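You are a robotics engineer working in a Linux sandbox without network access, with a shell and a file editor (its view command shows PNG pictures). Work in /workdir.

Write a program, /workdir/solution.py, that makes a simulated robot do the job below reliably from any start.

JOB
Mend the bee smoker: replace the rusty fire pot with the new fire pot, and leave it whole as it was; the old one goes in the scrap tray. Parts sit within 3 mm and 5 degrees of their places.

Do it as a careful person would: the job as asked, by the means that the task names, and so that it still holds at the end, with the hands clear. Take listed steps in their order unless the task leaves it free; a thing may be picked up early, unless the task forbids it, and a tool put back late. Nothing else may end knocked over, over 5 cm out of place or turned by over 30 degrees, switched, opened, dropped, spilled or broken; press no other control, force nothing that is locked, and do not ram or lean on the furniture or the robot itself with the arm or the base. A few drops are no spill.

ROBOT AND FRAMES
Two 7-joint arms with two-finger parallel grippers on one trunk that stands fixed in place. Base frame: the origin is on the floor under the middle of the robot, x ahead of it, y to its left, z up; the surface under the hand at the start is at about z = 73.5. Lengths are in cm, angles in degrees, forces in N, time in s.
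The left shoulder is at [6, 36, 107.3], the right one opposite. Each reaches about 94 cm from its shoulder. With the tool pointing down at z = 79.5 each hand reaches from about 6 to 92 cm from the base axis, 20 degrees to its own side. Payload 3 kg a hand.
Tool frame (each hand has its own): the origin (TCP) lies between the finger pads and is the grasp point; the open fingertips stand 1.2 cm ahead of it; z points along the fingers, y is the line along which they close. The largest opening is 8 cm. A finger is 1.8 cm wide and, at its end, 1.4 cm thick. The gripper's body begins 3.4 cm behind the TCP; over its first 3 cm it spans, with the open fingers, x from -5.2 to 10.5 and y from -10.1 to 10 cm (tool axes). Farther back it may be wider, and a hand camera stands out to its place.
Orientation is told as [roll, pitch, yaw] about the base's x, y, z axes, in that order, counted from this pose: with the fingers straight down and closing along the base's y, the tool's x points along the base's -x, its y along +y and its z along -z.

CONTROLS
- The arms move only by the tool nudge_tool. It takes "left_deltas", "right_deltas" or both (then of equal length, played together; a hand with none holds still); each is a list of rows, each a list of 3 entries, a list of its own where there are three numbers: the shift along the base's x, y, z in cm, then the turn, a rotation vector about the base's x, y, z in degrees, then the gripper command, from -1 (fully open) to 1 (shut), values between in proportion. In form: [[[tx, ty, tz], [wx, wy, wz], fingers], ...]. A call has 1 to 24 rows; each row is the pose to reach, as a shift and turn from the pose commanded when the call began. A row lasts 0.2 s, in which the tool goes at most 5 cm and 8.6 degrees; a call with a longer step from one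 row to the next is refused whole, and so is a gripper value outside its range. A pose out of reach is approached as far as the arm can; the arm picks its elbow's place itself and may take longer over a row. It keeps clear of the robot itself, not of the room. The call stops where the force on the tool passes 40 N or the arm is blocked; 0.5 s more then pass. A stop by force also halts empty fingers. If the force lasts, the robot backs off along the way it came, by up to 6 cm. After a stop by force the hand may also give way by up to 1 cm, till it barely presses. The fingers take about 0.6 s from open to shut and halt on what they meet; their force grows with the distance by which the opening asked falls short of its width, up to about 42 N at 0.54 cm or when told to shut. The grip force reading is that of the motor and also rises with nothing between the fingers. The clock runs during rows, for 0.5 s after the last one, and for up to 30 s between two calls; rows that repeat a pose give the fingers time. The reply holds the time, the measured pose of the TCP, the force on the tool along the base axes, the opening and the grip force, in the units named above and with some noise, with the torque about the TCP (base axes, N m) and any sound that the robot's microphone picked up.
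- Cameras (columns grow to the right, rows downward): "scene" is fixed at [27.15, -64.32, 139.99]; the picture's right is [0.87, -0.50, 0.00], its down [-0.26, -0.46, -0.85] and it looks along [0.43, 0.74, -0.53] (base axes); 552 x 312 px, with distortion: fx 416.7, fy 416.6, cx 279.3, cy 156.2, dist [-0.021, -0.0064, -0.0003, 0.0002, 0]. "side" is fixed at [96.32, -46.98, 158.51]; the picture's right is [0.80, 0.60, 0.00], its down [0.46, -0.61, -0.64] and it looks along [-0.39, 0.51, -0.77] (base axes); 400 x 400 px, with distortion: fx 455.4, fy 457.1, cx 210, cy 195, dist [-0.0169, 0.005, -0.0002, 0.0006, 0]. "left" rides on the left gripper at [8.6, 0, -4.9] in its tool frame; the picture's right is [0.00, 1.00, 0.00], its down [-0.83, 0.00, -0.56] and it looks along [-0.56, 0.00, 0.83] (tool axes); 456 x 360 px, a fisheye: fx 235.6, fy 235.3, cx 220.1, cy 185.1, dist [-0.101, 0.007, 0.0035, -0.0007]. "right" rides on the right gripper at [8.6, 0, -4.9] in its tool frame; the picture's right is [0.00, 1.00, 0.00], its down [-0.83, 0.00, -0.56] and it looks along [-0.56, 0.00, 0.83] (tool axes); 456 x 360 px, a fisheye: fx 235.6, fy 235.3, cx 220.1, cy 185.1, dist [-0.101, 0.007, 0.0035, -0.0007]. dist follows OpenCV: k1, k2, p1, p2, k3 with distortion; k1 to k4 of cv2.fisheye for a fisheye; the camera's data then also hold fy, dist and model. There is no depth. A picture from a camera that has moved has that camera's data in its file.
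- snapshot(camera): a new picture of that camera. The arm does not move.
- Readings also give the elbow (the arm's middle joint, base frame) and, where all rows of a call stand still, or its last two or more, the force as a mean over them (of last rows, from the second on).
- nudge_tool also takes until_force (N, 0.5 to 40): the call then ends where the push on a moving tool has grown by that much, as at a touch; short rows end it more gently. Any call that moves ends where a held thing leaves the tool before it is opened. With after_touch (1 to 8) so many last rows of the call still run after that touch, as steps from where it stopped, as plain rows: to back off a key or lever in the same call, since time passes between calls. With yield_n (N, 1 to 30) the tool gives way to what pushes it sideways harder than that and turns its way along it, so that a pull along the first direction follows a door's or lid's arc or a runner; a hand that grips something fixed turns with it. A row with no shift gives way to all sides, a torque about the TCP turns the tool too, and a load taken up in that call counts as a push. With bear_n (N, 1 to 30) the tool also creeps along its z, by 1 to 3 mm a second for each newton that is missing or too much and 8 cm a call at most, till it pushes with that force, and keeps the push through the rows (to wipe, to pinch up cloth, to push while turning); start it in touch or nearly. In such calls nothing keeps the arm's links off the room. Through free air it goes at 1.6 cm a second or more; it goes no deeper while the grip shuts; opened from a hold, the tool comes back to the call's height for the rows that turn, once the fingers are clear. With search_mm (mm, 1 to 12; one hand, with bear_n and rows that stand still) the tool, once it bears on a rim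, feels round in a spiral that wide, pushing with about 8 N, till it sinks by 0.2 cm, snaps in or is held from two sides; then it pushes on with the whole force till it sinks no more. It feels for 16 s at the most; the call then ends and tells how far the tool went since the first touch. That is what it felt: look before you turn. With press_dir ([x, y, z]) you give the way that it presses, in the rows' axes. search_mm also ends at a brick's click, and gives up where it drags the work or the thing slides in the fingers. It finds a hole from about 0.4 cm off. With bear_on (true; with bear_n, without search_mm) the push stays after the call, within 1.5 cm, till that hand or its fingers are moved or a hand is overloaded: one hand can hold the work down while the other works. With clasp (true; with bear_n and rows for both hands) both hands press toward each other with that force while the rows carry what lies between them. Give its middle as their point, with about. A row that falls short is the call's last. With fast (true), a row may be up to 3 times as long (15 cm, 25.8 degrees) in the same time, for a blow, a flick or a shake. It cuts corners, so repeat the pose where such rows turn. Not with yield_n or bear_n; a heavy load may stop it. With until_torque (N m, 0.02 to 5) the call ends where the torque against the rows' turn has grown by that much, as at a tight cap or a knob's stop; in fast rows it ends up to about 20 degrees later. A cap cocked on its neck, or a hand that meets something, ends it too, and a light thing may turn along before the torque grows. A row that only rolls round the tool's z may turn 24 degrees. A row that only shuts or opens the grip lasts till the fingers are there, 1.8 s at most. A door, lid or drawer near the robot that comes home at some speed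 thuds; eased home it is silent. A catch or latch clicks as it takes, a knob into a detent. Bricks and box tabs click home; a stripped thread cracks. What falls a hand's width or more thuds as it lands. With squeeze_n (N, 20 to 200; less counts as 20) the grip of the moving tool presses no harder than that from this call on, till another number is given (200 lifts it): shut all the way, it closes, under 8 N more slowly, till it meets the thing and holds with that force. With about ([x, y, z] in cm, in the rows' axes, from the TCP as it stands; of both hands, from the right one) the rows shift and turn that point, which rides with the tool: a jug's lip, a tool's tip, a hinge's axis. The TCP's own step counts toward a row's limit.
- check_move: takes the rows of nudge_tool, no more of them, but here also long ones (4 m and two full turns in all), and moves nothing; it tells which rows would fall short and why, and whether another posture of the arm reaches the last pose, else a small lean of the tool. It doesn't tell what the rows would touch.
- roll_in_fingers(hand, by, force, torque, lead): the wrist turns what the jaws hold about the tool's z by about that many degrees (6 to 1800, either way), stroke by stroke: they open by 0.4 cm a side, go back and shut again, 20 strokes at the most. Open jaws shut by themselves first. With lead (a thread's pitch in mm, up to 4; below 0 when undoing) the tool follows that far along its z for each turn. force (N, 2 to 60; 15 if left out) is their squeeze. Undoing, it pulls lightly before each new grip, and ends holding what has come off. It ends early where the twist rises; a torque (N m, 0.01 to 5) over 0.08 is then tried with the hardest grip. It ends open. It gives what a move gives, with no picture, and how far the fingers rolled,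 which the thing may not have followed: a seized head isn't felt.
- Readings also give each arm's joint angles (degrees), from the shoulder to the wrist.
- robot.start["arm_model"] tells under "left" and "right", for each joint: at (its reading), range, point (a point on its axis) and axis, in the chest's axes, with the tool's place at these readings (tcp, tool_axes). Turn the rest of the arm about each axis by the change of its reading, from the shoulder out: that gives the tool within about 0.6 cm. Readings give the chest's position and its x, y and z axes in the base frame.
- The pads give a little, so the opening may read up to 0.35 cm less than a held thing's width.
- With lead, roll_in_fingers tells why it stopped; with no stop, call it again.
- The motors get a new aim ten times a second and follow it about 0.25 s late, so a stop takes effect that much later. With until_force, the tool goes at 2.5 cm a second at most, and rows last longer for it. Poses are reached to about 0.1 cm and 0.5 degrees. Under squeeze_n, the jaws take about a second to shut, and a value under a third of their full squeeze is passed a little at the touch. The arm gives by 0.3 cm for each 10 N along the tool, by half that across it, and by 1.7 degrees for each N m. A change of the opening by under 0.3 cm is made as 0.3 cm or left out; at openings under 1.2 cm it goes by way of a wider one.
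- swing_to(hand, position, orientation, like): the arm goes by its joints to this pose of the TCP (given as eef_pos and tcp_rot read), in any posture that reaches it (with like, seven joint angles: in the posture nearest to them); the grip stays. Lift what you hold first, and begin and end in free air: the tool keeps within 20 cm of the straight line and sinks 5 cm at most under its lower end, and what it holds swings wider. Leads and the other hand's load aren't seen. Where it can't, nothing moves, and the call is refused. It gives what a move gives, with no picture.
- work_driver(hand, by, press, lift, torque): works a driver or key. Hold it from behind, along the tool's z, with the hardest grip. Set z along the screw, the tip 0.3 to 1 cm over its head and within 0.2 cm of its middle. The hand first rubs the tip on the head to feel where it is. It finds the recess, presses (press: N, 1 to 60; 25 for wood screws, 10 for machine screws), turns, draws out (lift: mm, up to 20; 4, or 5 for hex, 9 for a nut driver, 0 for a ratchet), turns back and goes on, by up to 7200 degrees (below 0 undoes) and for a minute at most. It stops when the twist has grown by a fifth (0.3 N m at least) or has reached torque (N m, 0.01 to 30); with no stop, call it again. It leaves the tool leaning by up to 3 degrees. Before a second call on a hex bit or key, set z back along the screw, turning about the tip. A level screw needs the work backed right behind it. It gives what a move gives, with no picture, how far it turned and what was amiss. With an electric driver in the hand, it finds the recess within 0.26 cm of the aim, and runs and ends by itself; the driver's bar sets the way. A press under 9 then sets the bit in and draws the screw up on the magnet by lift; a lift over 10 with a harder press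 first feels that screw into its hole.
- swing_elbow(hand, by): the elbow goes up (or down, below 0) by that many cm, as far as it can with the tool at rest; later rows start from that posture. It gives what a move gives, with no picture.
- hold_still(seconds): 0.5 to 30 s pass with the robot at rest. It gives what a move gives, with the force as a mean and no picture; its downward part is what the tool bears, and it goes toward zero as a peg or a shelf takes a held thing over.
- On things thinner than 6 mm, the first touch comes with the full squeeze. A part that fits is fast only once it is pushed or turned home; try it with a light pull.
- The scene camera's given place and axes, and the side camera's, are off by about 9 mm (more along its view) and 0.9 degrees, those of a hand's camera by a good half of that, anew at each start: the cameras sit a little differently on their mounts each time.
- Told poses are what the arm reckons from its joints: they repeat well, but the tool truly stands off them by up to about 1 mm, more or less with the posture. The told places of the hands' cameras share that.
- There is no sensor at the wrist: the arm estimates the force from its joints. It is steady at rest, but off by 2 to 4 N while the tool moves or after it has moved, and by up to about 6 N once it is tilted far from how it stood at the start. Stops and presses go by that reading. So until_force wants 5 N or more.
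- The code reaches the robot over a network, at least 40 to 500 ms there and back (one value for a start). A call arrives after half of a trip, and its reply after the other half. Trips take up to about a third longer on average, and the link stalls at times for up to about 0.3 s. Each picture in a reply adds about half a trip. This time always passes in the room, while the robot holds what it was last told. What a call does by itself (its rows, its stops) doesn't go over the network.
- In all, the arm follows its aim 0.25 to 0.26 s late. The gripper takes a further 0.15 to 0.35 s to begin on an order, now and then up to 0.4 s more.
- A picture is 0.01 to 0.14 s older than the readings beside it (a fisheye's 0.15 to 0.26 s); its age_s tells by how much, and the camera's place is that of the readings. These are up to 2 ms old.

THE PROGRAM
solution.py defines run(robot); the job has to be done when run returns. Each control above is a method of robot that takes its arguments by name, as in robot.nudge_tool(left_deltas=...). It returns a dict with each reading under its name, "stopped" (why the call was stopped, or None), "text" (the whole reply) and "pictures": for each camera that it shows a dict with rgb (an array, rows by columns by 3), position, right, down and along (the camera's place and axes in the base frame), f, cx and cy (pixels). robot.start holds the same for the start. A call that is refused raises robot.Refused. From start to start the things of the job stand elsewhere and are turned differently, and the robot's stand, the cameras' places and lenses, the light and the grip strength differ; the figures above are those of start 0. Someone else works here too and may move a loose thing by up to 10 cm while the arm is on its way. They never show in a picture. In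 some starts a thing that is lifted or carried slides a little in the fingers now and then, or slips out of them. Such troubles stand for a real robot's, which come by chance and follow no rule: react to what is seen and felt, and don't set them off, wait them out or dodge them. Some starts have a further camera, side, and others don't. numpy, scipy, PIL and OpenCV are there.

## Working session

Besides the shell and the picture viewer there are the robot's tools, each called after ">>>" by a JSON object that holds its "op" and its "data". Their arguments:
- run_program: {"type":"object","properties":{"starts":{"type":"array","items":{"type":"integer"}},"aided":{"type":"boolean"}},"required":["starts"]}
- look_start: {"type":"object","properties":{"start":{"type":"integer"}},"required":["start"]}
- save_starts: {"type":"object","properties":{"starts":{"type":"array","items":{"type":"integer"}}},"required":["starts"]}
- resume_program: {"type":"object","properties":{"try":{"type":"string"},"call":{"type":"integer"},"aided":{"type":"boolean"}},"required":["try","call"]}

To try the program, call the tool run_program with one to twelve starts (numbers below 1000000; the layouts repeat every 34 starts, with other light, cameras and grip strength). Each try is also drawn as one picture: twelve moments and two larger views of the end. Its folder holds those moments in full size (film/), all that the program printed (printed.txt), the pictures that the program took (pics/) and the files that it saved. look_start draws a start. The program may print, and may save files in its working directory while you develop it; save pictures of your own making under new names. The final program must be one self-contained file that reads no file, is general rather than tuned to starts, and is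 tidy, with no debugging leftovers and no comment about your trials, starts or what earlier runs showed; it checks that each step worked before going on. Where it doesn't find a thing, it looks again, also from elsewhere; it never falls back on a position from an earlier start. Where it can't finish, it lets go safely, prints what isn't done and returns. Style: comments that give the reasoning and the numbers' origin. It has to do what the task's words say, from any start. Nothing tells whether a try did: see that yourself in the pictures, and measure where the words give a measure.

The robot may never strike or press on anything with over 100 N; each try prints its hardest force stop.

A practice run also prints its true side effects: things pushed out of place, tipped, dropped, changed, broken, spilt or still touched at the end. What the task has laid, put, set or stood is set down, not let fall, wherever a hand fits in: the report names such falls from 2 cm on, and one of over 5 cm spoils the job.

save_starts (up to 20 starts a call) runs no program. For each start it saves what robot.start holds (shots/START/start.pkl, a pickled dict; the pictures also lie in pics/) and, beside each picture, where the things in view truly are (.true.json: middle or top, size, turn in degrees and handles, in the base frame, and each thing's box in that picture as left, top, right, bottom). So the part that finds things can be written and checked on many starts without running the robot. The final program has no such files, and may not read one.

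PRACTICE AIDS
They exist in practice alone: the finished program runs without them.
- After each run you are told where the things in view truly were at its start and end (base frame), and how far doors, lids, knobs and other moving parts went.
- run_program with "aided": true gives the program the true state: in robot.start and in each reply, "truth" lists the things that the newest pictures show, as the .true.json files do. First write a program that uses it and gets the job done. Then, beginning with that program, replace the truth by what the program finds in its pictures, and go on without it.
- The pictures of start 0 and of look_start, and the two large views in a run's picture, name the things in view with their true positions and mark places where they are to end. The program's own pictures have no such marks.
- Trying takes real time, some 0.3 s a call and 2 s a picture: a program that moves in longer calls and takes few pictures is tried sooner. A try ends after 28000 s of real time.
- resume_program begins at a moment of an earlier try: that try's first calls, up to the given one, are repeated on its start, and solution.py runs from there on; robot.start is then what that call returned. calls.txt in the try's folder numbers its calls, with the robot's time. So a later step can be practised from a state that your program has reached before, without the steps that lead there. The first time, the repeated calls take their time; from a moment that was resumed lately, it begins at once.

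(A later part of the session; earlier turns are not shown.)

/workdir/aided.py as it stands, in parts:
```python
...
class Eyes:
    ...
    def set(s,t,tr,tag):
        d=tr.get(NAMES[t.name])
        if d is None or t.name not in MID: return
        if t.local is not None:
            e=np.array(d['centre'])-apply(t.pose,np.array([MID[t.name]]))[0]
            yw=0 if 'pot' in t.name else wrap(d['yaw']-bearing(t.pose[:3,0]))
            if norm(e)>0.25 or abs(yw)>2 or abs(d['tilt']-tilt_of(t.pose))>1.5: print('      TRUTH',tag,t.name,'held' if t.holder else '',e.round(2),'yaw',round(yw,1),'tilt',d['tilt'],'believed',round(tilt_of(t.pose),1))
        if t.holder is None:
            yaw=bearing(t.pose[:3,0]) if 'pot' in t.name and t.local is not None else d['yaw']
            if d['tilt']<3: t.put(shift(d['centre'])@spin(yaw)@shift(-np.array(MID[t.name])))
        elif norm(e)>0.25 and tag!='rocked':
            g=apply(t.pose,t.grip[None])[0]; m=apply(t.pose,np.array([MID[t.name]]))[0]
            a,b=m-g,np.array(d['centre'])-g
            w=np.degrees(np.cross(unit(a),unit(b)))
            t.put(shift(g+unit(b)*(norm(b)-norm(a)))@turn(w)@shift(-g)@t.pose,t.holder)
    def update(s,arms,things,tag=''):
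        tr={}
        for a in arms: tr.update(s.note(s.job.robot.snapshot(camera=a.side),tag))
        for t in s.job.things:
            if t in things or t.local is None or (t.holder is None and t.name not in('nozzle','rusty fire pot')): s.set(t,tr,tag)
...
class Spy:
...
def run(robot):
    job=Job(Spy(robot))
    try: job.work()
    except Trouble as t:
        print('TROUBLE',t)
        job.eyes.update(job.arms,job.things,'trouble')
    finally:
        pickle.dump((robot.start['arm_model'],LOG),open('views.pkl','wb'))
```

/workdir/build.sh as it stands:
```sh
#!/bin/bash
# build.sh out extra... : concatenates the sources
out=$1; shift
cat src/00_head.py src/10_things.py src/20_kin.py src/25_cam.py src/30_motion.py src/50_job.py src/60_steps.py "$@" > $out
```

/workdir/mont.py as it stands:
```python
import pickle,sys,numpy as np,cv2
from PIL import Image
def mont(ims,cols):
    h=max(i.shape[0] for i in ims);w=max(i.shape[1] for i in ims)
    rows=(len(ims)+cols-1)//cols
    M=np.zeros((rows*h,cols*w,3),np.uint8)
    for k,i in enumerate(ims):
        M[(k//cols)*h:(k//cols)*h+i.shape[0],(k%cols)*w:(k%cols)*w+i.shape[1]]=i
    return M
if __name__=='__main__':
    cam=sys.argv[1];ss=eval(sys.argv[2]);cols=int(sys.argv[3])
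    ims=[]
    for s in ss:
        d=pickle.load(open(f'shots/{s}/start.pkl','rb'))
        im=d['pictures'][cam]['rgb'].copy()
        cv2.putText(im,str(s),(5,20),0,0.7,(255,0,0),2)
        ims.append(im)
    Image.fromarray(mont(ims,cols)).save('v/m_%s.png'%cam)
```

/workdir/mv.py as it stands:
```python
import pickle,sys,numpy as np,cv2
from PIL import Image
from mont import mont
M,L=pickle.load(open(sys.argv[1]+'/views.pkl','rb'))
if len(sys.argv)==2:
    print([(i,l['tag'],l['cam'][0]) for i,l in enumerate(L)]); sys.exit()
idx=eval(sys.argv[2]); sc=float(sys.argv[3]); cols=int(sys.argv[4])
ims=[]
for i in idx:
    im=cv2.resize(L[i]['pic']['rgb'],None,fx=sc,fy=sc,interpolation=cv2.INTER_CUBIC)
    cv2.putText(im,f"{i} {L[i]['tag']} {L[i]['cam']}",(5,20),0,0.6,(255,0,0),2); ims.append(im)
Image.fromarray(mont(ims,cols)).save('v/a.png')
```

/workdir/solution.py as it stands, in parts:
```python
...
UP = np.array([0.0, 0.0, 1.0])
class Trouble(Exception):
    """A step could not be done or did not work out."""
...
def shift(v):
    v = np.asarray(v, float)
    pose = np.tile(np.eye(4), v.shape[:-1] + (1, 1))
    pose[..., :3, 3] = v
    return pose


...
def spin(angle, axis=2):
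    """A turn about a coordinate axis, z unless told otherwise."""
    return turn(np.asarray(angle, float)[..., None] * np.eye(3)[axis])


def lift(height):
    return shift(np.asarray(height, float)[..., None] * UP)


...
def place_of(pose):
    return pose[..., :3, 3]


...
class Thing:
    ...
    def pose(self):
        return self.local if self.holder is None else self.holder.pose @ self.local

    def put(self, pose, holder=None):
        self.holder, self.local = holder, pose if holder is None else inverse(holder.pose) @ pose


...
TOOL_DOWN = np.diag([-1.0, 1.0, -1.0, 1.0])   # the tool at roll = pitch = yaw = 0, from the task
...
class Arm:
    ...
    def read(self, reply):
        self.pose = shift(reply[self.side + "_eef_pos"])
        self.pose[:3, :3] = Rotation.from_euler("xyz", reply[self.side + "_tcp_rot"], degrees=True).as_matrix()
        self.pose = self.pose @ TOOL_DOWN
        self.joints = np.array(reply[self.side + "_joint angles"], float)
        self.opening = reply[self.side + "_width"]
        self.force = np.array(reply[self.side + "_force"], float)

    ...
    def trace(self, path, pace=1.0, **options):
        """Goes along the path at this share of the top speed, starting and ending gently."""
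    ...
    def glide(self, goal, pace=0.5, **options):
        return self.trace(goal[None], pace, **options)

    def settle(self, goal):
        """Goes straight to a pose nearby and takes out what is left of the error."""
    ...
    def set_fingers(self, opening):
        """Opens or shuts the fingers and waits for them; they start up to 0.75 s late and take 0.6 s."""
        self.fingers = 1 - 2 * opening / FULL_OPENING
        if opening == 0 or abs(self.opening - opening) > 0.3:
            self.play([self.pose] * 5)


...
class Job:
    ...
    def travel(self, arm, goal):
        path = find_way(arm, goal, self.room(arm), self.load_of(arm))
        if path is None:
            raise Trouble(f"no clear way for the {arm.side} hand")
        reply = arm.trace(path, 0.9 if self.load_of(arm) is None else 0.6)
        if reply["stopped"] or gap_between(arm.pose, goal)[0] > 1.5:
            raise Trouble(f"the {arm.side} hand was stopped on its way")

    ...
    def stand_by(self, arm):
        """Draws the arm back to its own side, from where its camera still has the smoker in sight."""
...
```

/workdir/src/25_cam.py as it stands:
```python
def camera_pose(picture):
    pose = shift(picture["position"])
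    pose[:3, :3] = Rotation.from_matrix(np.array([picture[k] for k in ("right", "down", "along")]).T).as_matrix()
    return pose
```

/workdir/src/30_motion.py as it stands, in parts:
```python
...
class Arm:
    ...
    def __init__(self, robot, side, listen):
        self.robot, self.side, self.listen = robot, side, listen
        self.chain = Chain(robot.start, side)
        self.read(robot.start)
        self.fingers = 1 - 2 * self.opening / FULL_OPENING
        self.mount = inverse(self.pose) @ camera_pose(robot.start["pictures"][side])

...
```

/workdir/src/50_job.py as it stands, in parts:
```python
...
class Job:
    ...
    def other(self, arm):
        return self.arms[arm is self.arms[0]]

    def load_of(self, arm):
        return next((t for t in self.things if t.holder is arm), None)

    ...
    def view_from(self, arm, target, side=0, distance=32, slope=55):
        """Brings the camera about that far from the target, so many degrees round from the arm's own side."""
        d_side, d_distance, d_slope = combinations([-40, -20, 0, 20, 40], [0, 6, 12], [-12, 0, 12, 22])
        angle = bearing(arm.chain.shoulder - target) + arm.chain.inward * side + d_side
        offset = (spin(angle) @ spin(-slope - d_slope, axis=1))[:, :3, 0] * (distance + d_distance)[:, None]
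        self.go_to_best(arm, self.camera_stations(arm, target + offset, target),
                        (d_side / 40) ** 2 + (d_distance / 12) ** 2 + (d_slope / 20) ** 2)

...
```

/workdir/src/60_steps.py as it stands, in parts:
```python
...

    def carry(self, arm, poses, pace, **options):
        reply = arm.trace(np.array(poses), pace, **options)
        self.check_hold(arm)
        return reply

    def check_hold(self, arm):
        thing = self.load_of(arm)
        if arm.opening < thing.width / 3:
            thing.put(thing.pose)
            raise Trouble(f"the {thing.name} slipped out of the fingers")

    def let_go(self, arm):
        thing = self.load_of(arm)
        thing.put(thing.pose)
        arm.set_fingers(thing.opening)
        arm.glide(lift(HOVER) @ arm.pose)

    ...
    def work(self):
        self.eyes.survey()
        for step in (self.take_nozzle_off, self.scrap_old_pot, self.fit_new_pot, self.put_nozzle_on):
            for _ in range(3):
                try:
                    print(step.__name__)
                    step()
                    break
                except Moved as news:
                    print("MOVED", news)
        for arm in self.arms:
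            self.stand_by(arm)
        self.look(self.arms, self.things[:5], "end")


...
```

View /workdir/v/a.png

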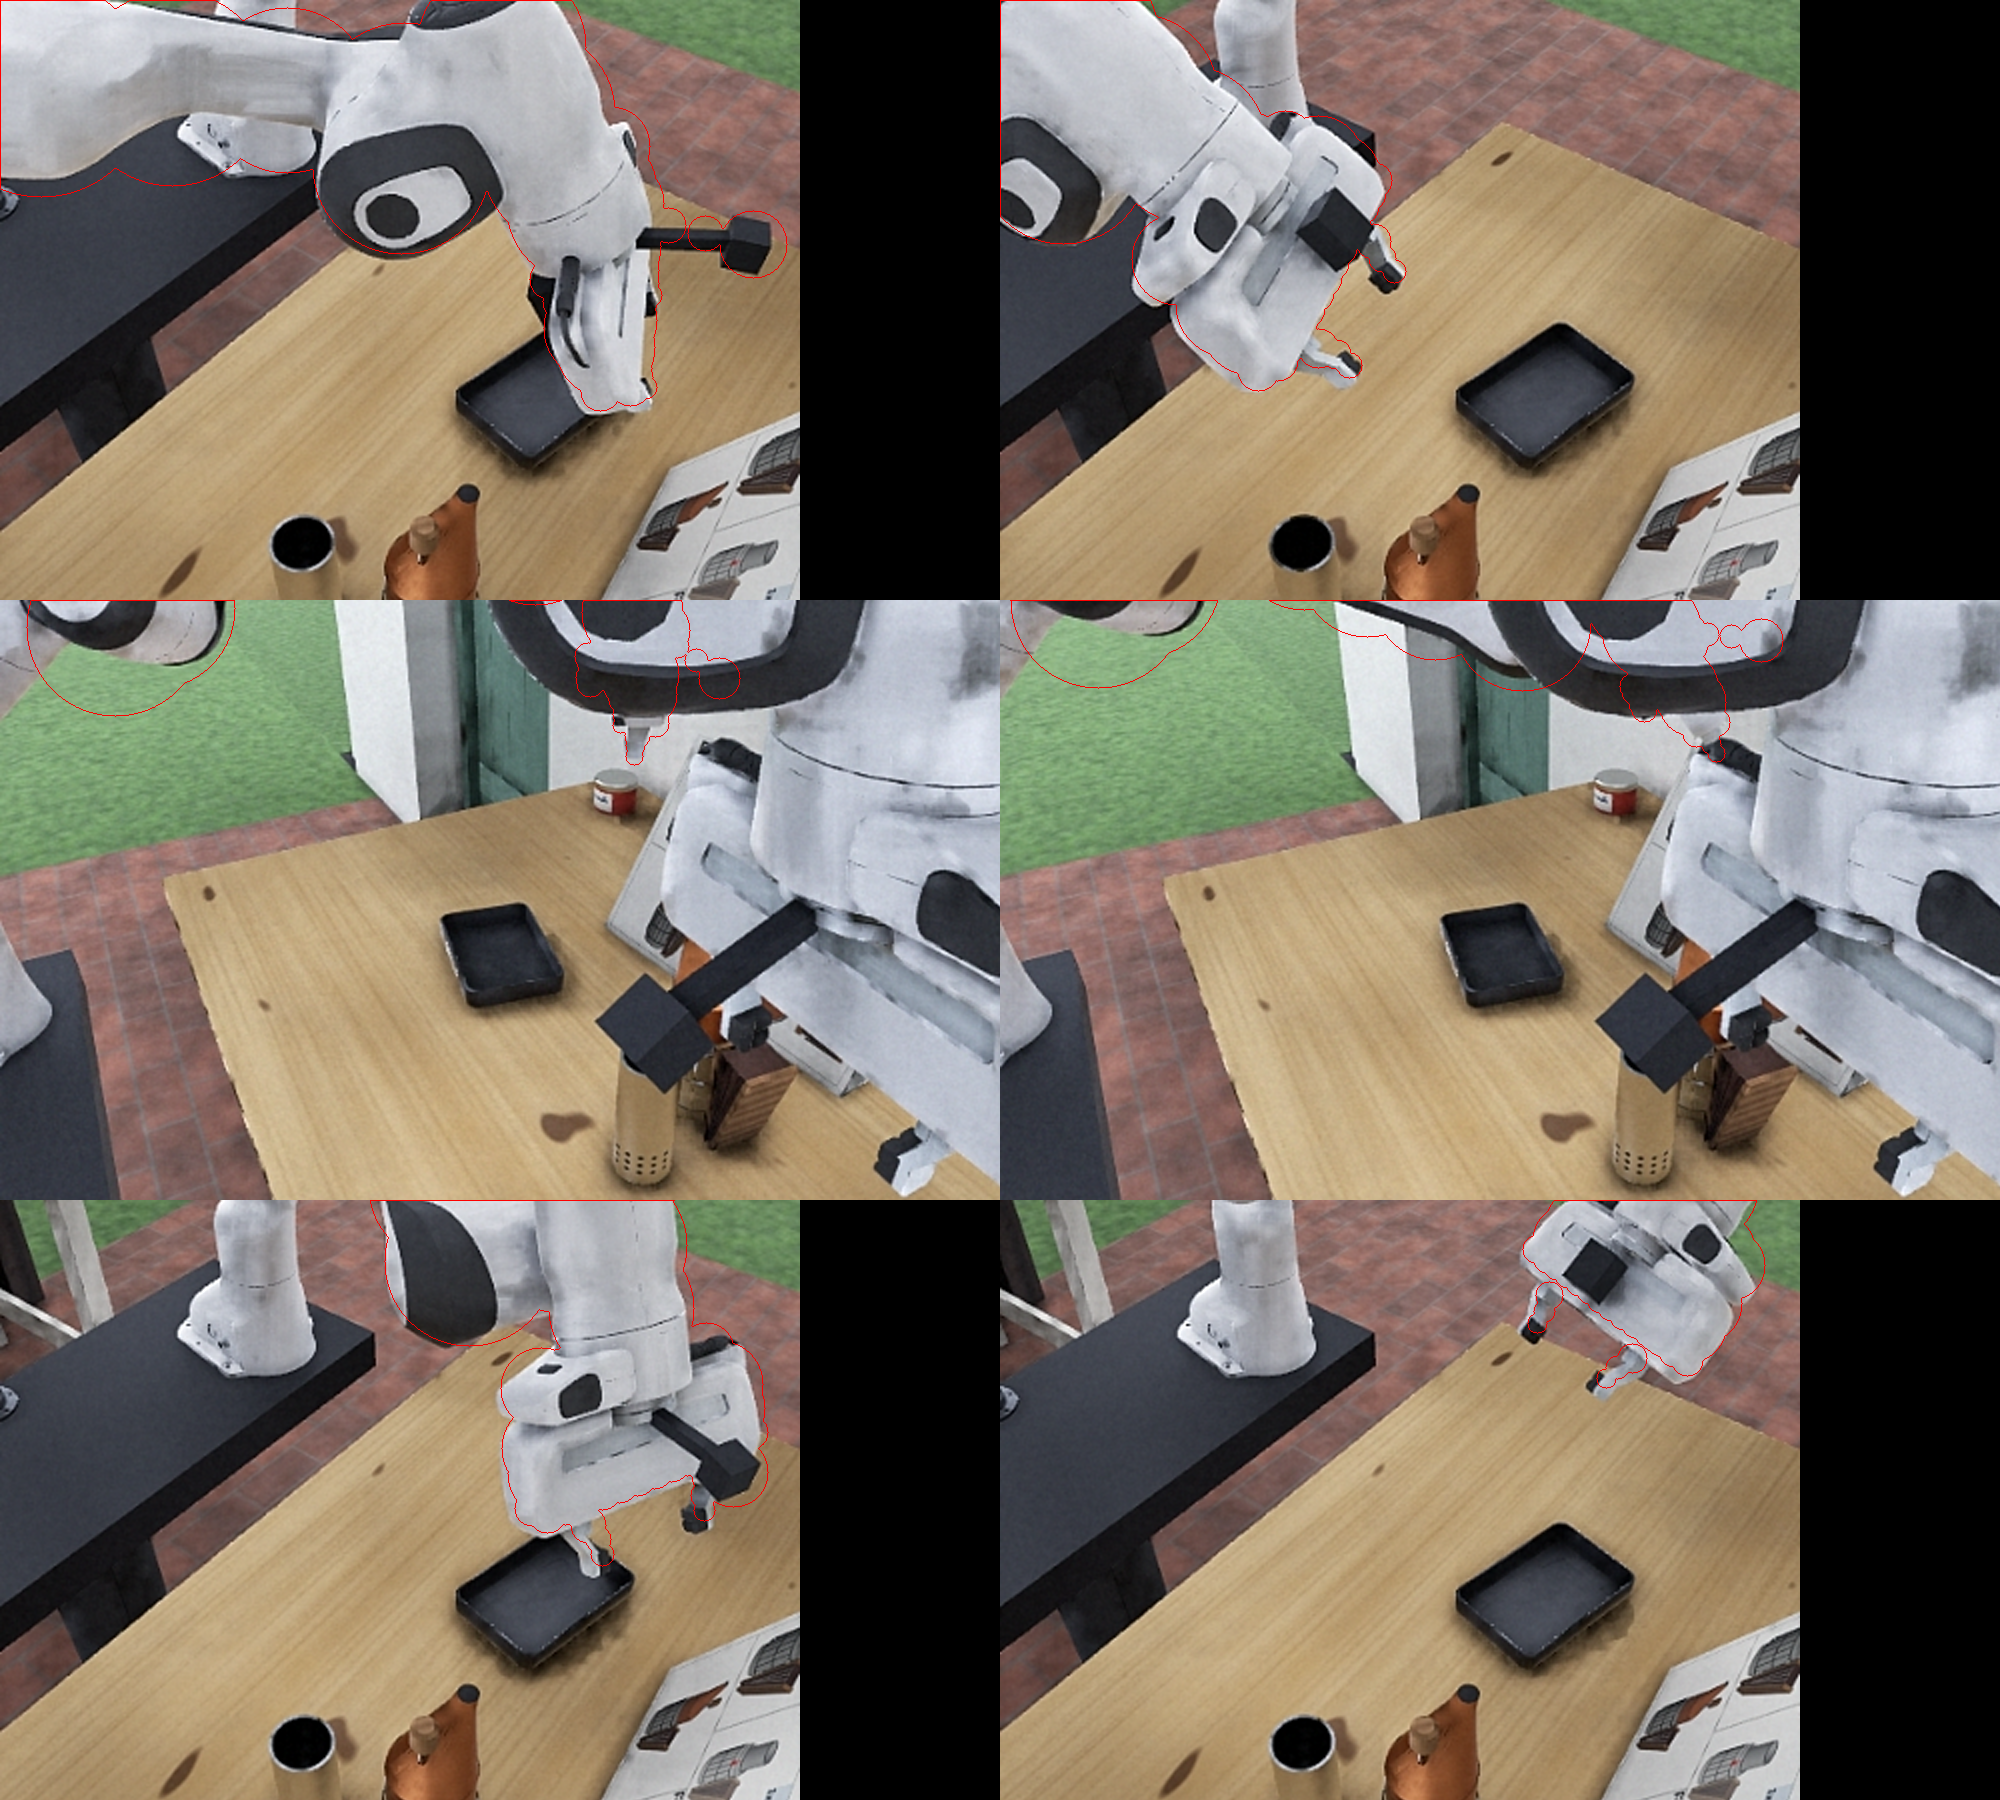

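```bash
cd /workdir && python mv.py runs/013_start9 "[5,6,13,14,15,18,19,21,22,23,24,25]" 0.9 4
```

```text
(no output)
```

View /workdir/v/a.png

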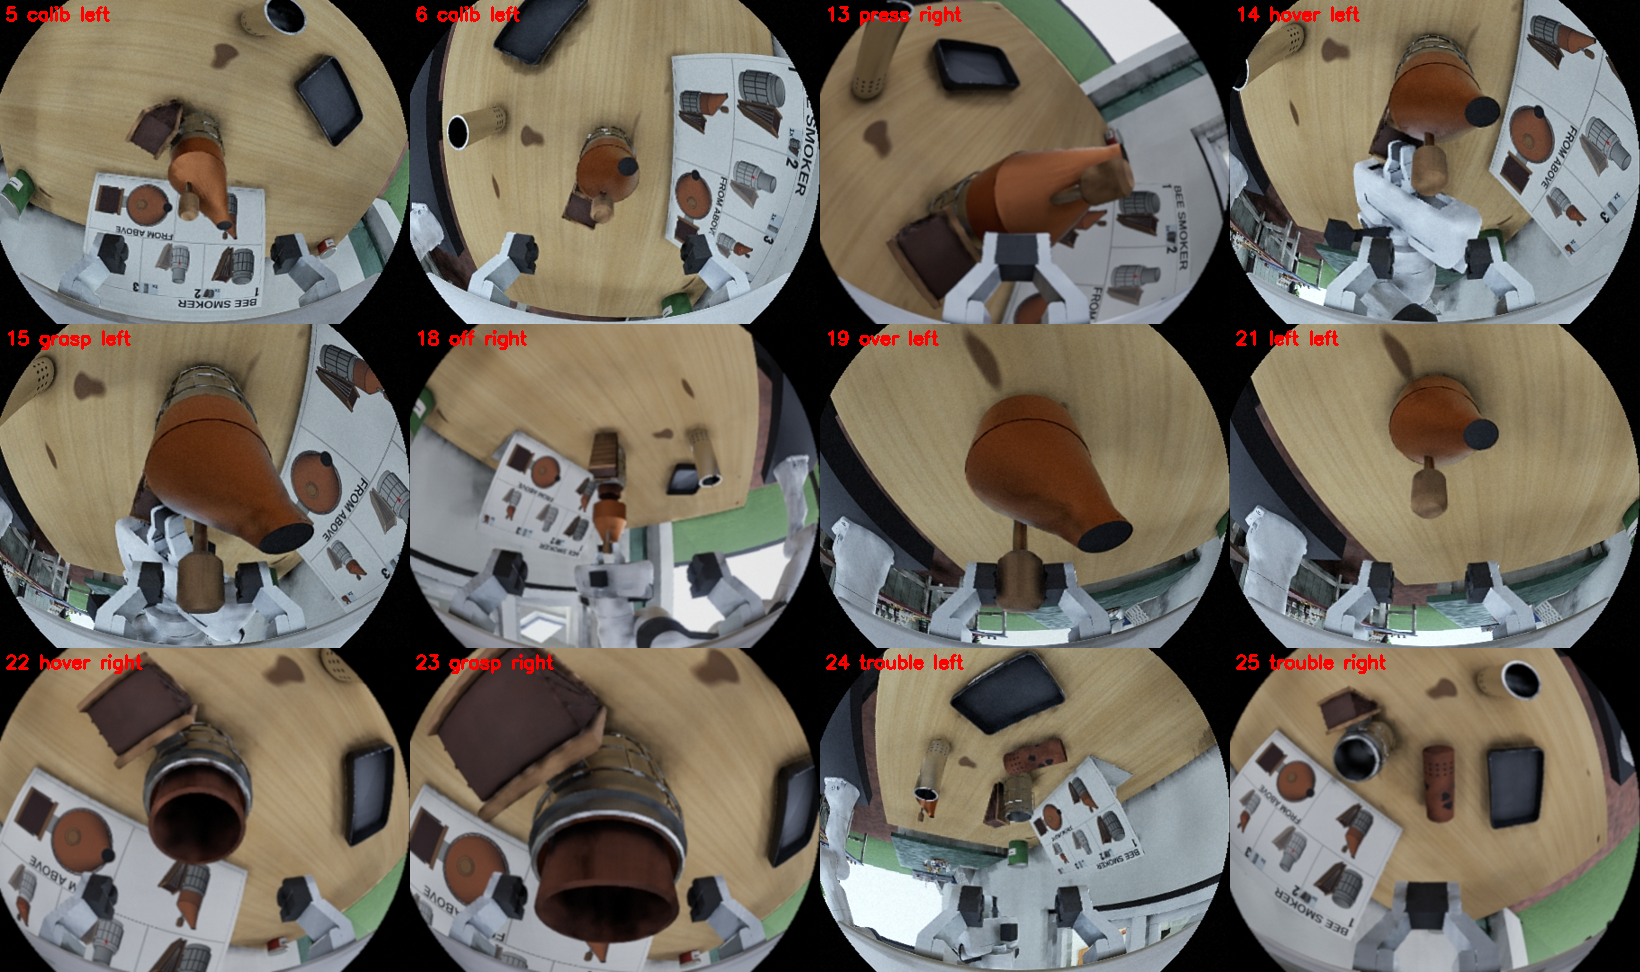

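```bash
cd /workdir && cat > e9.py <<'E'
def run(robot):
    job=Job(Spy(robot)); e=job.eyes
    for t in job.things: e.set(t,e.truth,'start')
    pot=job.new_pot; arm=job.arms[1]
    job.stand_by(job.arms[0])
    def tr(tag):
        d={t['name']:t for t in robot.snapshot(camera='right')['truth']}.get('new fire pot')
        if d is None: print(tag,'unseen'); return
        print('   ',tag,(np.array(d['centre'])+UP*7.25-place_of(arm.pose)).round(2),d['tilt'],'w',arm.opening)
        return d
    for depth,side in ((0.6,0),(1.2,0),(0.6,2.85),(0.6,0)):
        print('depth',depth,side)
        d=tr('before')
        if d is None or d['tilt']>3: break
        g=shift(np.array(d['centre'])+UP*(7.25-depth))@spin(20)@shift([0,side,0])@TOOL_DOWN
        arm.fingers=-1 if not side else 0.2
        job.travel(arm,lift(5)@g); arm.settle(g); arm.set_fingers(0); tr('shut')
        arm.glide(lift(1.5)@g,0.35); tr('up')
        for k in range(3):
            arm.glide(lift(1.5)@shift([0,-14,0])@g,0.6); arm.glide(lift(1.5)@g,0.6); tr(k)
        arm.settle(g); arm.set_fingers(8 if not side else 3); arm.glide(lift(5)@g)
E
./build.sh solution.py aided.py e9.py
```

```text
(no output)
```

>>> {"op": "run_program", "data": {"starts": [9,12,19], "aided": true}}

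```text
start 9: the program ran to its end; ended at 129 s after 82 calls; force stops 0; side effects: none; picture: runs/014_start9/film.png
truly, at the start (base frame, cm): bee smoker middle [69.2, -4.8, 79.9], turned -111.0 degrees; new fire pot middle [45.3, 2.7, 80.7], turned -54.0 degrees; smoker nozzle middle [70.6, -1.1, 91.0], turned -111.0 degrees; porch scrap top [53.7, 24.9, 73.9], turned -118.0 degrees; scrap tray middle [53.7, 24.9, 75.0], turned -118.0 degrees
truly, at the end (base frame, cm): bee smoker middle [69.2, -4.8, 79.9], turned -111.0 degrees; new fire pot middle [44.9, 5.5, 80.8], turned -40.0 degrees; smoker nozzle middle [70.6, -1.1, 91.0], turned -111.0 degrees; porch scrap top [53.7, 24.9, 73.9], turned -118.0 degrees; scrap tray middle [53.7, 24.9, 75.0], turned -118.0 degrees
depth 0.6 0
    before [-14.4   23.16 -27.79] 0 w 8.0
    shut [0.02 0.03 0.7 ] 0 w 5.62
    up [-0.02  0.04  0.61] 0 w 5.62
      call 8 t 18.8 stopped in row 5 (right hand): the held thing left the tool; the commanded pose is now the measured one []
    0 [-0.08 -0.86 -0.81] 39 w 4.63
    1 [-0.75  2.61 -0.37] 1 w 0.13
    2 [-0.82  2.58 -0.37] 1 w 0.13
depth 1.2 0
    before [-0.42  3.19 -2.62] 0 w 8.0
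    shut [0.02 0.01 1.18] 0 w 5.64
    up [ 0.   -0.02  1.15] 0 w 5.64
    0 [ 0.06 -0.03  1.13] 0 w 5.62
    1 [ 0.01 -0.01  1.12] 0 w 5.62
    2 [0.02 0.07 1.21] 0 w 5.62
depth 0.6 2.85
    before [-0.04  0.06 -3.81] 0 w 8.0
    shut [ 0.87 -2.5   0.57] 0 w 0.13
    up [ 0.94 -2.54  0.56] 1 w 0.13
    0 [ 0.9  -2.52  0.53] 0 w 0.13
    1 [ 0.91 -2.55  0.56] 0 w 0.13
    2 [ 0.99 -2.56  0.48] 0 w 0.13
depth 0.6 0
    before [ 1.37 -2.74 -4.33] 0 w 3.03
    shut [-0.01  0.    0.58] 0 w 5.83
    up [0.09 0.07 0.58] 0 w 5.83
    0 [0.07 0.06 0.56] 0 w 5.83
    1 [-0.01  0.07  0.49] 0 w 5.83
    2 [0.02 0.   0.52] 0 w 5.83

start 12: the program crashed; ended at 1 s after 1 calls; force stops 0; side effects: none; picture: runs/014_start12/film.png
truly, at the start (base frame, cm): bee smoker middle [66.5, -12.5, 79.9], turned -97.0 degrees; new fire pot middle [44.9, 5.3, 80.7], turned -113.0 degrees; smoker nozzle middle [66.9, -8.5, 91.0], turned -97.0 degrees; porch scrap top [63.7, 12.5, 73.9], turned 156.0 degrees; scrap tray middle [63.7, 12.5, 75.0], turned 156.0 degrees
truly, at the end (base frame, cm): bee smoker middle [66.5, -12.5, 79.9], turned -97.0 degrees; new fire pot middle [44.9, 5.3, 80.7], turned -113.0 degrees; smoker nozzle middle [66.9, -8.5, 91.0], turned -97.0 degrees; porch scrap top [63.7, 12.5, 73.9], turned 156.0 degrees; scrap tray middle [63.7, 12.5, 75.0], turned 156.0 degrees
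Traceback (most recent call last):
  File "solution.py", line 882, in run
    job.stand_by(job.arms[0])
    ~~~~~~~~~~~~^^^^^^^^^^^^^
  File "solution.py", line 533, in stand_by
    self.go_to_best(arm, self.camera_stations(arm, places, target),
    ~~~~~~~~~~~~~~~^^^^^^^^^^^^^^^^^^^^^^^^^^^^^^^^^^^^^^^^^^^^^^^^
  File "solution.py", line 516, in go_to_best
    return self.travel(arm, stations[best])
           ~~~~~~~~~~~^^^^^^^^^^^^^^^^^^^^^
  File "solution.py", line 500, in travel
    reply = arm.trace(path, 0.9 if self.load_of(arm) is None else 0.6)
  File "solution.py", line 359, in trace
    return self.play(np.concatenate([poses, poses[-1:]]), **options)
           ~~~~~~~~~^^^^^^^^^^^^^^^^^^^^^^^^^^^^^^^^^^^^^^^^^^^^^^^^
  File "solution.py", line 341, in play
    reply = self.robot.nudge_tool(**{self.side + "_deltas": rows}, **options)
  File "solution.py", line 865, in f
    o=getattr(s.r,k)(**kw); s.n+=1
Refused: -1.0025 is not a number from -1 to 1

start 19: the program ran to its end; ended at 118 s after 80 calls; force stops 0; side effects: none; picture: runs/014_start19/film.png
truly, at the start (base frame, cm): bee smoker middle [69.6, -11.0, 79.9], turned -89.0 degrees; new fire pot middle [66.7, -32.9, 80.7], turned -101.0 degrees; smoker nozzle middle [69.5, -7.0, 91.0], turned -89.0 degrees; porch scrap top [75.4, 13.1, 73.9], turned -64.0 degrees; scrap tray middle [75.4, 13.1, 75.0], turned -64.0 degrees
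truly, at the end (base frame, cm): bee smoker middle [69.6, -11.0, 79.9], turned -89.0 degrees; new fire pot middle [66.6, -32.7, 80.8], turned -102.0 degrees; smoker nozzle middle [69.5, -7.0, 91.0], turned -89.0 degrees; porch scrap top [75.4, 13.1, 73.9], turned -64.0 degrees; smoker leaflet middle [104.5, -14.8, 86.8], turned -109.0 degrees
depth 0.6 0
    before [ 21.99  -5.67 -20.89] 0 w 7.99
    shut [0.05 0.01 0.65] 0 w 5.88
    up [0.02 0.   0.62] 0 w 5.88
    0 [0.07 0.14 0.57] 1 w 5.88
    1 [0.07 0.11 0.62] 0 w 5.88
    2 [0.01 0.09 0.59] 1 w 5.88
depth 1.2 0
    before [-0.05 -0.07 -4.28] 0 w 7.97
    shut [-0.02 -0.04  1.21] 0 w 5.88
    up [ 0.01 -0.04  1.16] 0 w 5.88
    0 [-0.06 -0.01  1.17] 0 w 5.88
    1 [ 0.01 -0.03  1.14] 0 w 5.88
    2 [-0.08 -0.02  1.18] 0 w 5.88
depth 0.6 2.85
    before [ 0.01 -0.01 -3.81] 0 w 7.97
    shut [ 1.   -2.56  0.6 ] 0 w 0.38
    up [ 0.97 -2.48  0.57] 0 w 0.38
    0 [ 0.95 -2.64  0.53] 0 w 0.38
    1 [ 0.94 -2.53  0.53] 0 w 0.38
    2 [ 0.9  -2.58  0.54] 0 w 0.38
depth 0.6 0
    before [ 0.82 -2.48 -4.42] 0 w 2.98
    shut [0.   0.03 0.56] 0 w 5.83
    up [0.1  0.01 0.56] 1 w 5.83
    0 [0.02 0.09 0.51] 0 w 5.83
    1 [ 0.07 -0.04  0.5 ] 0 w 5.83
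    2 [ 0.04 -0.03  0.53] 0 w 5.83
```

```bash
cd /workdir && sed -i 's/        self.fingers = 1 - 2 \* self.opening \/ FULL_OPENING/        self.fingers = max(1 - 2 * self.opening \/ FULL_OPENING, -1)/' src/30_motion.py && cat > e9.py <<'E'
def run(robot):
    job=Job(Spy(robot)); e=job.eyes
    for t in job.things: e.set(t,e.truth,'start')
    pot=job.new_pot; arm=job.arms[1]
    job.stand_by(job.arms[0])
    def tr(tag):
        d={t['name']:t for t in robot.snapshot(camera='right')['truth']}.get('new fire pot')
        if d is None: print(tag,'unseen'); return
        print('   ',tag,(np.array(d['centre'])+UP*7.25-place_of(arm.pose)).round(1),d['tilt'],'w',arm.opening,end='')
        return d
    for depth,side in ((2.6,0),(2.6,0)):
        print('\ndepth',depth,side)
        d=tr('before')
        if d is None or d['tilt']>3: break
        g=shift(np.array(d['centre'])+UP*(7.25-depth))@spin(0)@shift([0,side,0])@TOOL_DOWN
        arm.fingers=-1 if not side else 0.2
        job.travel(arm,lift(7)@g); arm.settle(g); arm.set_fingers(0)
        arm.glide(lift(6)@g,0.35); tr('up')
        for k in range(2):
            if arm.glide(lift(6)@shift([-14,0,0])@g,0.6)['stopped']: break
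            if arm.glide(lift(6)@g,0.6)['stopped']: break
            tr(k)
        if arm.opening<2: tr('lost'); break
        arm.glide(g,0.2,until_force=6); arm.set_fingers(8 if not side else 3); arm.glide(lift(7)@g)
    print()
E
./build.sh solution.py aided.py e9.py
```

```text
(no output)
```

>>> {"op": "run_program", "data": {"starts": [9,0,2,7], "aided": true}}

```text
start 9: the program ran to its end; ended at 44 s after 25 calls; force stops 0; side effects: none; picture: runs/015_start9/film.png
truly, at the start (base frame, cm): bee smoker middle [69.2, -4.8, 79.9], turned -111.0 degrees; new fire pot middle [45.3, 2.7, 80.7], turned -54.0 degrees; smoker nozzle middle [70.6, -1.1, 91.0], turned -111.0 degrees; porch scrap top [53.7, 24.9, 73.9], turned -118.0 degrees; scrap tray middle [53.7, 24.9, 75.0], turned -118.0 degrees
truly, at the end (base frame, cm): bee smoker middle [69.2, -4.8, 79.9], turned -111.0 degrees; new fire pot middle [41.8, 2.7, 80.8], turned -54.0 degrees; smoker nozzle middle [70.6, -1.1, 91.0], turned -111.0 degrees; porch scrap top [53.7, 24.9, 73.9], turned -118.0 degrees; scrap tray middle [53.7, 24.9, 75.0], turned -118.0 degrees

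depth 2.6 0
    before [-14.4  23.2 -27.8] 0 w 8.0    up [0.  0.1 2.6] 1 w 5.89    0 [-0.   0.   2.6] 0 w 5.89    1 [-0.1  0.   2.7] 0 w 5.89
depth 2.6 0
    before [ 0.  -0.1 -4.2] 0 w 8.0    up [-0.1  0.1  2.6] 0 w 5.89      call 18 t 43.8 stopped in row 5 (right hand): the held thing left the tool; the commanded pose is now the measured one []
    lost [ 5.2  0.  -3.5] 0 w 0.79

start 0: the program ran to its end; ended at 62 s after 31 calls; force stops 0; side effects: none; picture: runs/015_start0/film.png
truly, at the start (base frame, cm): bee smoker middle [73.9, -18.1, 79.9], turned -97.0 degrees; new fire pot middle [63.5, -19.2, 80.7], turned -79.0 degrees; smoker nozzle middle [74.4, -14.1, 91.0], turned -97.0 degrees; porch scrap top [66.8, 19.1, 73.9], turned -102.0 degrees; scrap tray middle [66.8, 19.1, 75.0], turned -102.0 degrees
truly, at the end (base frame, cm): bee smoker middle [73.9, -18.1, 79.9], turned -97.0 degrees; new fire pot middle [63.6, -19.1, 80.8], turned -78.0 degrees; smoker nozzle middle [74.4, -14.1, 91.0], turned -97.0 degrees; porch scrap top [66.8, 19.1, 73.9], turned -102.0 degrees; smoker leaflet middle [95.4, -0.9, 86.8], turned -84.0 degrees; scrap tray middle [66.8, 19.1, 75.0], turned -102.0 degrees

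depth 2.6 0
    before [  6.3  16.1 -26.4] 0 w 8.0    up [0.  0.1 2.7] 0 w 5.75    0 [-0.  -0.1  2.7] 0 w 5.75    1 [ 0.  -0.1  2.7] 0 w 5.75
depth 2.6 0
    before [-0.   0.  -4.4] 0 w 7.95    up [0.1 0.  2.5] 0 w 5.75    0 [0.1 0.  2.5] 0 w 5.75    1 [0.1 0.  2.5] 0 w 5.75

start 2: the program ran to its end; ended at 60 s after 32 calls; force stops 0; side effects: none; picture: runs/015_start2/film.png
truly, at the start (base frame, cm): bee smoker middle [74.3, -12.8, 79.9], turned -70.0 degrees; new fire pot middle [58.8, -28.9, 80.7], turned 64.0 degrees; smoker nozzle middle [72.9, -9.0, 91.0], turned -70.0 degrees; porch scrap top [55.2, -2.2, 73.9], turned -77.0 degrees
truly, at the end (base frame, cm): bee smoker middle [74.3, -12.8, 79.9], turned -70.0 degrees; new fire pot middle [58.7, -28.9, 80.8], turned 65.0 degrees; smoker nozzle middle [72.9, -9.0, 91.0], turned -70.0 degrees; porch scrap top [55.2, -2.2, 73.9], turned -77.0 degrees; scrap tray middle [55.2, -2.2, 75.0], turned -77.0 degrees

depth 2.6 0
    before [  2.4  10.3 -23.5] 0 w 8.0    up [-0.1 -0.   2.7] 0 w 5.8    0 [-0.1 -0.   2.6] 0 w 5.8    1 [0.  0.  2.6] 0 w 5.8
depth 2.6 0
    before [-0.1 -0.  -4.3] 0 w 7.98    up [-0.   0.   2.5] 0 w 5.78    0 [0.  0.1 2.6] 0 w 5.78    1 [ 0.  -0.   2.5] 0 w 5.78

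start 7: the program ran to its end; ended at 17 s after 9 calls; force stops 0; side effects: none; picture: runs/015_start7/film.png
truly, at the start (base frame, cm): bee smoker middle [70.7, -15.4, 79.9], turned -120.0 degrees; new fire pot middle [68.4, -31.2, 80.7], turned -93.0 degrees; smoker nozzle middle [72.7, -11.9, 91.0], turned -120.0 degrees; porch scrap top [78.5, 3.8, 73.9], turned 16.0 degrees; scrap tray middle [78.5, 3.8, 75.0], turned 16.0 degrees
truly, at the end (base frame, cm): bee smoker middle [70.7, -15.4, 79.9], turned -120.0 degrees; new fire pot middle [67.2, -31.3, 80.8], turned -95.0 degrees; smoker nozzle middle [72.7, -11.9, 91.0], turned -120.0 degrees; porch scrap top [78.5, 3.8, 73.9], turned 16.0 degrees; scrap tray middle [78.5, 3.8, 75.0], turned 16.0 degrees

depth 2.6 0
    before [ 20.2  -4.3 -24.8] 0 w 7.99    up [ 0.1 -0.   2.6] 0 w 5.89      call 6 t 16.5 stopped in row 4 (right hand): the held thing left the tool; the commanded pose is now the measured one []
    lost [ 5.5 -0.1 -3.2] 0 w 0.0
```

```bash
cd /workdir && python - <<'E'
s=open('src/50_job.py').read()
s=s.replace("""        for arm in self.arms:
            arm.read(reply)
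""","""        \"\"\"Takes in the readings of each reply, and notices when a hand has lost what it held.\"\"\"
        for arm in self.arms:
            arm.read(reply)
        for thing in self.things:
            arm = thing.holder
            if arm and (arm.opening < thing.width / 2 or f"{arm.side} hand): the held thing left" in reply["text"]):
                thing.put(thing.pose)
                raise Trouble(f"the {thing.name} slipped out of the fingers")
""")
open('src/50_job.py','w').write(s)
s=open('src/60_steps.py').read()
a=s.index("    def carry("); b=s.index("    def let_go")
s=s[:a]+s[b:]
s=s.replace("            self.check_hold(arm)\n","")
import re
s=re.sub(r"self\.carry\((\w+), ",r"\1.trace(",s)
open('src/60_steps.py','w').write(s)
s=open('aided.py').read()
s=s.replace("""        job.eyes.update(job.arms,job.things,'trouble')
""","""        job.eyes.update(job.arms,job.things,'trouble')
        try:
            for arm in job.arms:
                arm.fingers=-1
                if not job.load_of(arm): arm.glide(lift(max(0,108-arm.pose[2,3]))@arm.pose)
            for arm in job.arms:
                job.stand_by(job.other(arm))
                for side,dist,slope in ((-45,36,60),(35,36,60)):
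                    job.view_from(arm,place_of(job.smoker.pose)*[.9,1,1],side,dist,slope)
                    job.eyes.update([arm],[],'after')
        except Trouble as t: print(t)
""")
s=s.replace("        if t.local is not None:\n            e=","        if tag=='after': return\n        if t.local is not None:\n            e=")
open('aided.py','w').write(s)
E
./build.sh solution.py aided.py
```

```text
(no output)
```

>>> {"op": "run_program", "data": {"starts": [2,19,21,32,33,31], "aided": true}}

```text
start 2: the program ran to its end; ended at 103 s after 52 calls; force stops 0; side effects: none; picture: runs/016_start2/film.png
truly, at the start (base frame, cm): bee smoker middle [74.3, -12.8, 79.9], turned -70.0 degrees; new fire pot middle [58.8, -28.9, 80.7], turned 64.0 degrees; smoker nozzle middle [72.9, -9.0, 91.0], turned -70.0 degrees; porch scrap top [55.2, -2.2, 73.9], turned -77.0 degrees
truly, at the end (base frame, cm): bee smoker middle [74.2, -12.5, 79.9], turned -70.0 degrees; new fire pot middle [58.8, -28.9, 80.7], turned 64.0 degrees; smoker nozzle middle [63.9, 9.8, 76.5], turned -170.0 degrees; rusty fire pot middle [73.0, -9.1, 81.1], turned -70.0 degrees; porch scrap top [55.2, -2.2, 73.9], turned -77.0 degrees; scrap tray middle [55.2, -2.2, 75.0], turned -77.0 degrees; smoker leaflet middle [95.4, 1.3, 86.8], turned -97.0 degrees
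take_nozzle_off
   pull left [  0.4   0.7   5.2  30.  -12.    7.3   0.    0.   55.  225. ]
   pressed 0.68 [ 0.1 -1.7  0.6]
      call 31 t 62.4 None ['heard: pop']
      TRUTH rocked smoker  [-0.1  0.4  0. ] yaw 0.0 tilt 0 believed 0.0
      call 39 t 77.8 stopped in row 7 (left hand): the held thing left the tool; the commanded pose is now the measured one []
TROUBLE the nozzle slipped out of the fingers
      TRUTH trouble nozzle  [ -4.59   5.4  -21.76] yaw -108.5 tilt 112 believed 0.1

start 19: the program ran to its end; ended at 190 s after 110 calls; force stops 0; side effects: none; picture: runs/016_start19/film.png
truly, at the start (base frame, cm): bee smoker middle [69.6, -11.0, 79.9], turned -89.0 degrees; new fire pot middle [66.7, -32.9, 80.7], turned -101.0 degrees; smoker nozzle middle [69.5, -7.0, 91.0], turned -89.0 degrees; porch scrap top [75.4, 13.1, 73.9], turned -64.0 degrees; scrap tray middle [75.4, 13.1, 75.0], turned -64.0 degrees
truly, at the end (base frame, cm): bee smoker middle [69.5, -10.7, 79.9], turned -89.0 degrees; new fire pot middle [69.5, -6.9, 81.2], turned -73.0 degrees; smoker nozzle middle [69.5, -6.7, 91.0], turned -89.0 degrees; rusty fire pot middle [75.3, 13.1, 81.2], turned -80.0 degrees; porch scrap top [75.4, 13.1, 73.9], turned -64.0 degrees
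take_nozzle_off
   pull left [  0.4   0.7   5.4  30.  -12.    7.3   0.   30.   68.  315. ]
   pressed 0.66 [ 0.7 -2.4 -1.5]
      call 30 t 55.7 None ['heard: pop']
      TRUTH rocked smoker  [0.  0.3 0. ] yaw -1.0 tilt 0 believed 0.0
   set down nozzle -0.01
scrap_old_pot
   pick rusty fire pot left 0.12
   set down rusty fire pot -0.06
fit_new_pot
   pick new fire pot right 0.24
   pot in -0.03
put_nozzle_on
   pick nozzle left 0.3
   push 0.65 [-1.9 -0.1 -0.6] False
      call 103 t 179.3 None ['heard: snap']
   push -0.01 [-6.1  1.6 20.5] True

start 21: the program ran to its end; ended at 204 s after 112 calls; force stops 0; side effects: none; picture: runs/016_start21/film.png
truly, at the start (base frame, cm): bee smoker middle [79.7, -9.0, 79.9], turned -59.0 degrees; new fire pot middle [83.4, -25.4, 80.7], turned -165.0 degrees; smoker nozzle middle [77.6, -5.6, 91.0], turned -59.0 degrees; porch scrap top [62.7, 13.9, 73.9], turned -126.0 degrees; scrap tray middle [62.7, 13.9, 75.0], turned -126.0 degrees
truly, at the end (base frame, cm): bee smoker middle [79.1, -7.7, 79.9], turned -53.0 degrees; new fire pot middle [76.9, -4.6, 81.2], turned -140.0 degrees; smoker nozzle middle [76.7, -4.4, 91.3], turned -53.0 degrees; rusty fire pot middle [62.7, 14.0, 81.2], turned -28.0 degrees; porch scrap top [62.7, 13.9, 73.9], turned -126.0 degrees; scrap tray middle [62.7, 13.9, 75.0], turned -126.0 degrees
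take_nozzle_off
   pull left [  0.7   0.9   3.8 150.   40.    7.3  -1.6 -60.   40.  180. ]
   pressed 0.38 [-1.  -0.8  1.4]
      TRUTH rocked smoker  [0.  0.5 0.4] yaw 1.0 tilt 3 believed 0.0
      TRUTH rocked nozzle held [-0.15  0.2   0.03] yaw -0.1 tilt 10 believed 11.6
      call 31 t 60.8 None ['heard: pop']
      TRUTH off smoker  [-0.5  1.3  0. ] yaw 6.0 tilt 0 believed 0.0
      TRUTH off nozzle held [-0.14  0.3   0.03] yaw 1.0 tilt 3 believed 0.2
      TRUTH off rusty fire pot  [-0.77  0.89 -0.05] yaw 0 tilt 0 believed 0.0
   set down nozzle -0.08
scrap_old_pot
   pick rusty fire pot right 0.12
   set down rusty fire pot -0.08
fit_new_pot
   pick new fire pot right 0.22
   pot in -0.07
put_nozzle_on
   pick nozzle right 0.31
   push 0.82 [ 1.2 -1.4  2.3] False
   push 0.28 [ 1.5 -1.1 -0.6] False

start 32: the program ran to its end; ended at 185 s after 90 calls; force stops 0; side effects: none; picture: runs/016_start32/film.png
truly, at the start (base frame, cm): bee smoker middle [82.1, -17.7, 79.9], turned -111.0 degrees; new fire pot middle [58.7, -12.1, 80.7], turned 96.0 degrees; smoker nozzle middle [83.5, -14.0, 91.0], turned -111.0 degrees; porch scrap top [78.3, 4.6, 73.9], turned 48.0 degrees
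truly, at the end (base frame, cm): bee smoker middle [82.4, -17.2, 79.9], turned -111.0 degrees; new fire pot middle [59.0, -12.1, 80.8], turned 95.0 degrees; smoker nozzle middle [49.1, 9.4, 79.5], turned -120.0 degrees; rusty fire pot middle [78.5, 4.6, 81.2], turned -105.0 degrees; porch scrap top [78.3, 4.6, 73.9], turned 48.0 degrees; scrap tray middle [78.3, 4.6, 75.0], turned 48.0 degrees
take_nozzle_off
   pull left [  1.9   0.8   4.7  60.  -52.    8.3   0.   15.   68.    0. ]
   pressed 0.05 [0.2 2.4 2.5]
      call 32 t 71.0 None ['heard: pop']
      TRUTH rocked smoker  [0.2 0.3 0.1] yaw 0.0 tilt 1 believed 0.0
      TRUTH off rusty fire pot  [ 0.16  0.3  -0.05] yaw 0 tilt 0 believed 0.0
   set down nozzle 0.02
scrap_old_pot
   pick rusty fire pot right 0.22
   set down rusty fire pot -0.03
fit_new_pot
   pick new fire pot right 0.33
      call 76 t 153.6 stopped in row 5 (right hand): the held thing left the tool; the commanded pose is now the measured one []
TROUBLE the new fire pot slipped out of the fingers
      TRUTH trouble new fire pot  [ 0.32 -0.05 -2.88] yaw 0 tilt 0 believed 0.0

start 33: the program ran to its end; ended at 107 s after 52 calls; force stops 0; side effects: none; picture: runs/016_start33/film.png
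truly, at the start (base frame, cm): bee smoker middle [75.1, -2.7, 79.9], turned -160.0 degrees; new fire pot middle [70.7, -22.2, 80.7], turned -52.0 degrees; smoker nozzle middle [78.9, -1.3, 91.0], turned -160.0 degrees; porch scrap top [62.5, 20.1, 73.9], turned -111.0 degrees; scrap tray middle [62.5, 20.1, 75.0], turned -111.0 degrees
truly, at the end (base frame, cm): bee smoker middle [75.6, -2.5, 79.9], turned -160.0 degrees; new fire pot middle [70.7, -22.2, 80.7], turned -52.0 degrees; smoker nozzle middle [48.0, -8.7, 79.5], turned -180.0 degrees; rusty fire pot middle [79.0, -1.3, 81.1], turned -161.0 degrees; porch scrap top [62.5, 20.1, 73.9], turned -111.0 degrees; scrap tray middle [62.5, 20.1, 75.0], turned -111.0 degrees; smoker leaflet middle [104.1, 8.1, 86.8], turned -72.0 degrees
take_nozzle_off
   pull left [  0.9   0.6   3.  255.   40.    7.3   1.6  30.   40.  180. ]
   pressed 0.17 [ 0.8 -1.6  1.3]
      call 31 t 64.2 None ['heard: pop']
      TRUTH rocked smoker  [0.3 0.2 0.1] yaw 0.0 tilt 1 believed 0.0
      TRUTH off rusty fire pot  [ 0.38  0.12 -0.05] yaw 0 tilt 0 believed 0.0
      call 39 t 81.5 stopped in row 17 (left hand): the held thing left the tool; the commanded pose is now the measured one ['heard: thud']
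TROUBLE the nozzle slipped out of the fingers
      TRUTH trouble nozzle  [-1.36  0.32 -9.7 ] yaw -0.1 tilt 0 believed 0.3

start 31: the program ran to its end; ended at 173 s after 94 calls; force stops 0; side effects: none; picture: runs/016_start31/film.png
truly, at the start (base frame, cm): bee smoker middle [75.6, -14.8, 79.9], turned -48.0 degrees; new fire pot middle [96.9, -31.7, 80.7], turned 80.0 degrees; smoker nozzle middle [72.9, -11.8, 91.0], turned -48.0 degrees; porch scrap top [78.7, 15.4, 73.9], turned -99.0 degrees; scrap tray middle [78.7, 15.4, 75.0], turned -99.0 degrees
truly, at the end (base frame, cm): bee smoker middle [75.2, -14.3, 79.9], turned -48.0 degrees; new fire pot middle [91.7, -31.7, 80.8], turned 77.0 degrees; smoker nozzle middle [51.6, 0.5, 79.5], turned -45.0 degrees; rusty fire pot middle [78.7, 15.3, 81.2], turned -23.0 degrees; porch scrap top [78.7, 15.4, 73.9], turned -99.0 degrees
take_nozzle_off
   pull left [  0.5   0.5   4.5 330.  -25.    7.3   0.  -30.   68.    0. ]
   pressed 0.15 [ 4.6  0.  -3. ]
      call 30 t 55.9 None ['heard: pop']
      TRUTH rocked smoker  [-0.2  0.4  0.1] yaw 1.0 tilt 2 believed 0.0
      TRUTH off rusty fire pot  [-0.29  0.41 -0.05] yaw 0 tilt 0 believed 0.0
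      TRUTH over nozzle held [-0.1   0.09  0.09] yaw 0.9 tilt 2 believed 0.4
   set down nozzle 0.08
      TRUTH left nozzle  [-0.07  0.22 -0.08] yaw 0.0 tilt 0 believed 0.3
scrap_old_pot
   pick rusty fire pot left 0.22
   set down rusty fire pot -0.07
fit_new_pot
   pick new fire pot right 1.63
      call 79 t 143.1 stopped in row 9 (right hand): the held thing left the tool; the commanded pose is now the measured one ['heard: thud']
TROUBLE the new fire pot slipped out of the fingers
      TRUTH trouble new fire pot  [  2.05  -1.12 -21.49] yaw 0 tilt 0 believed 0.0
```

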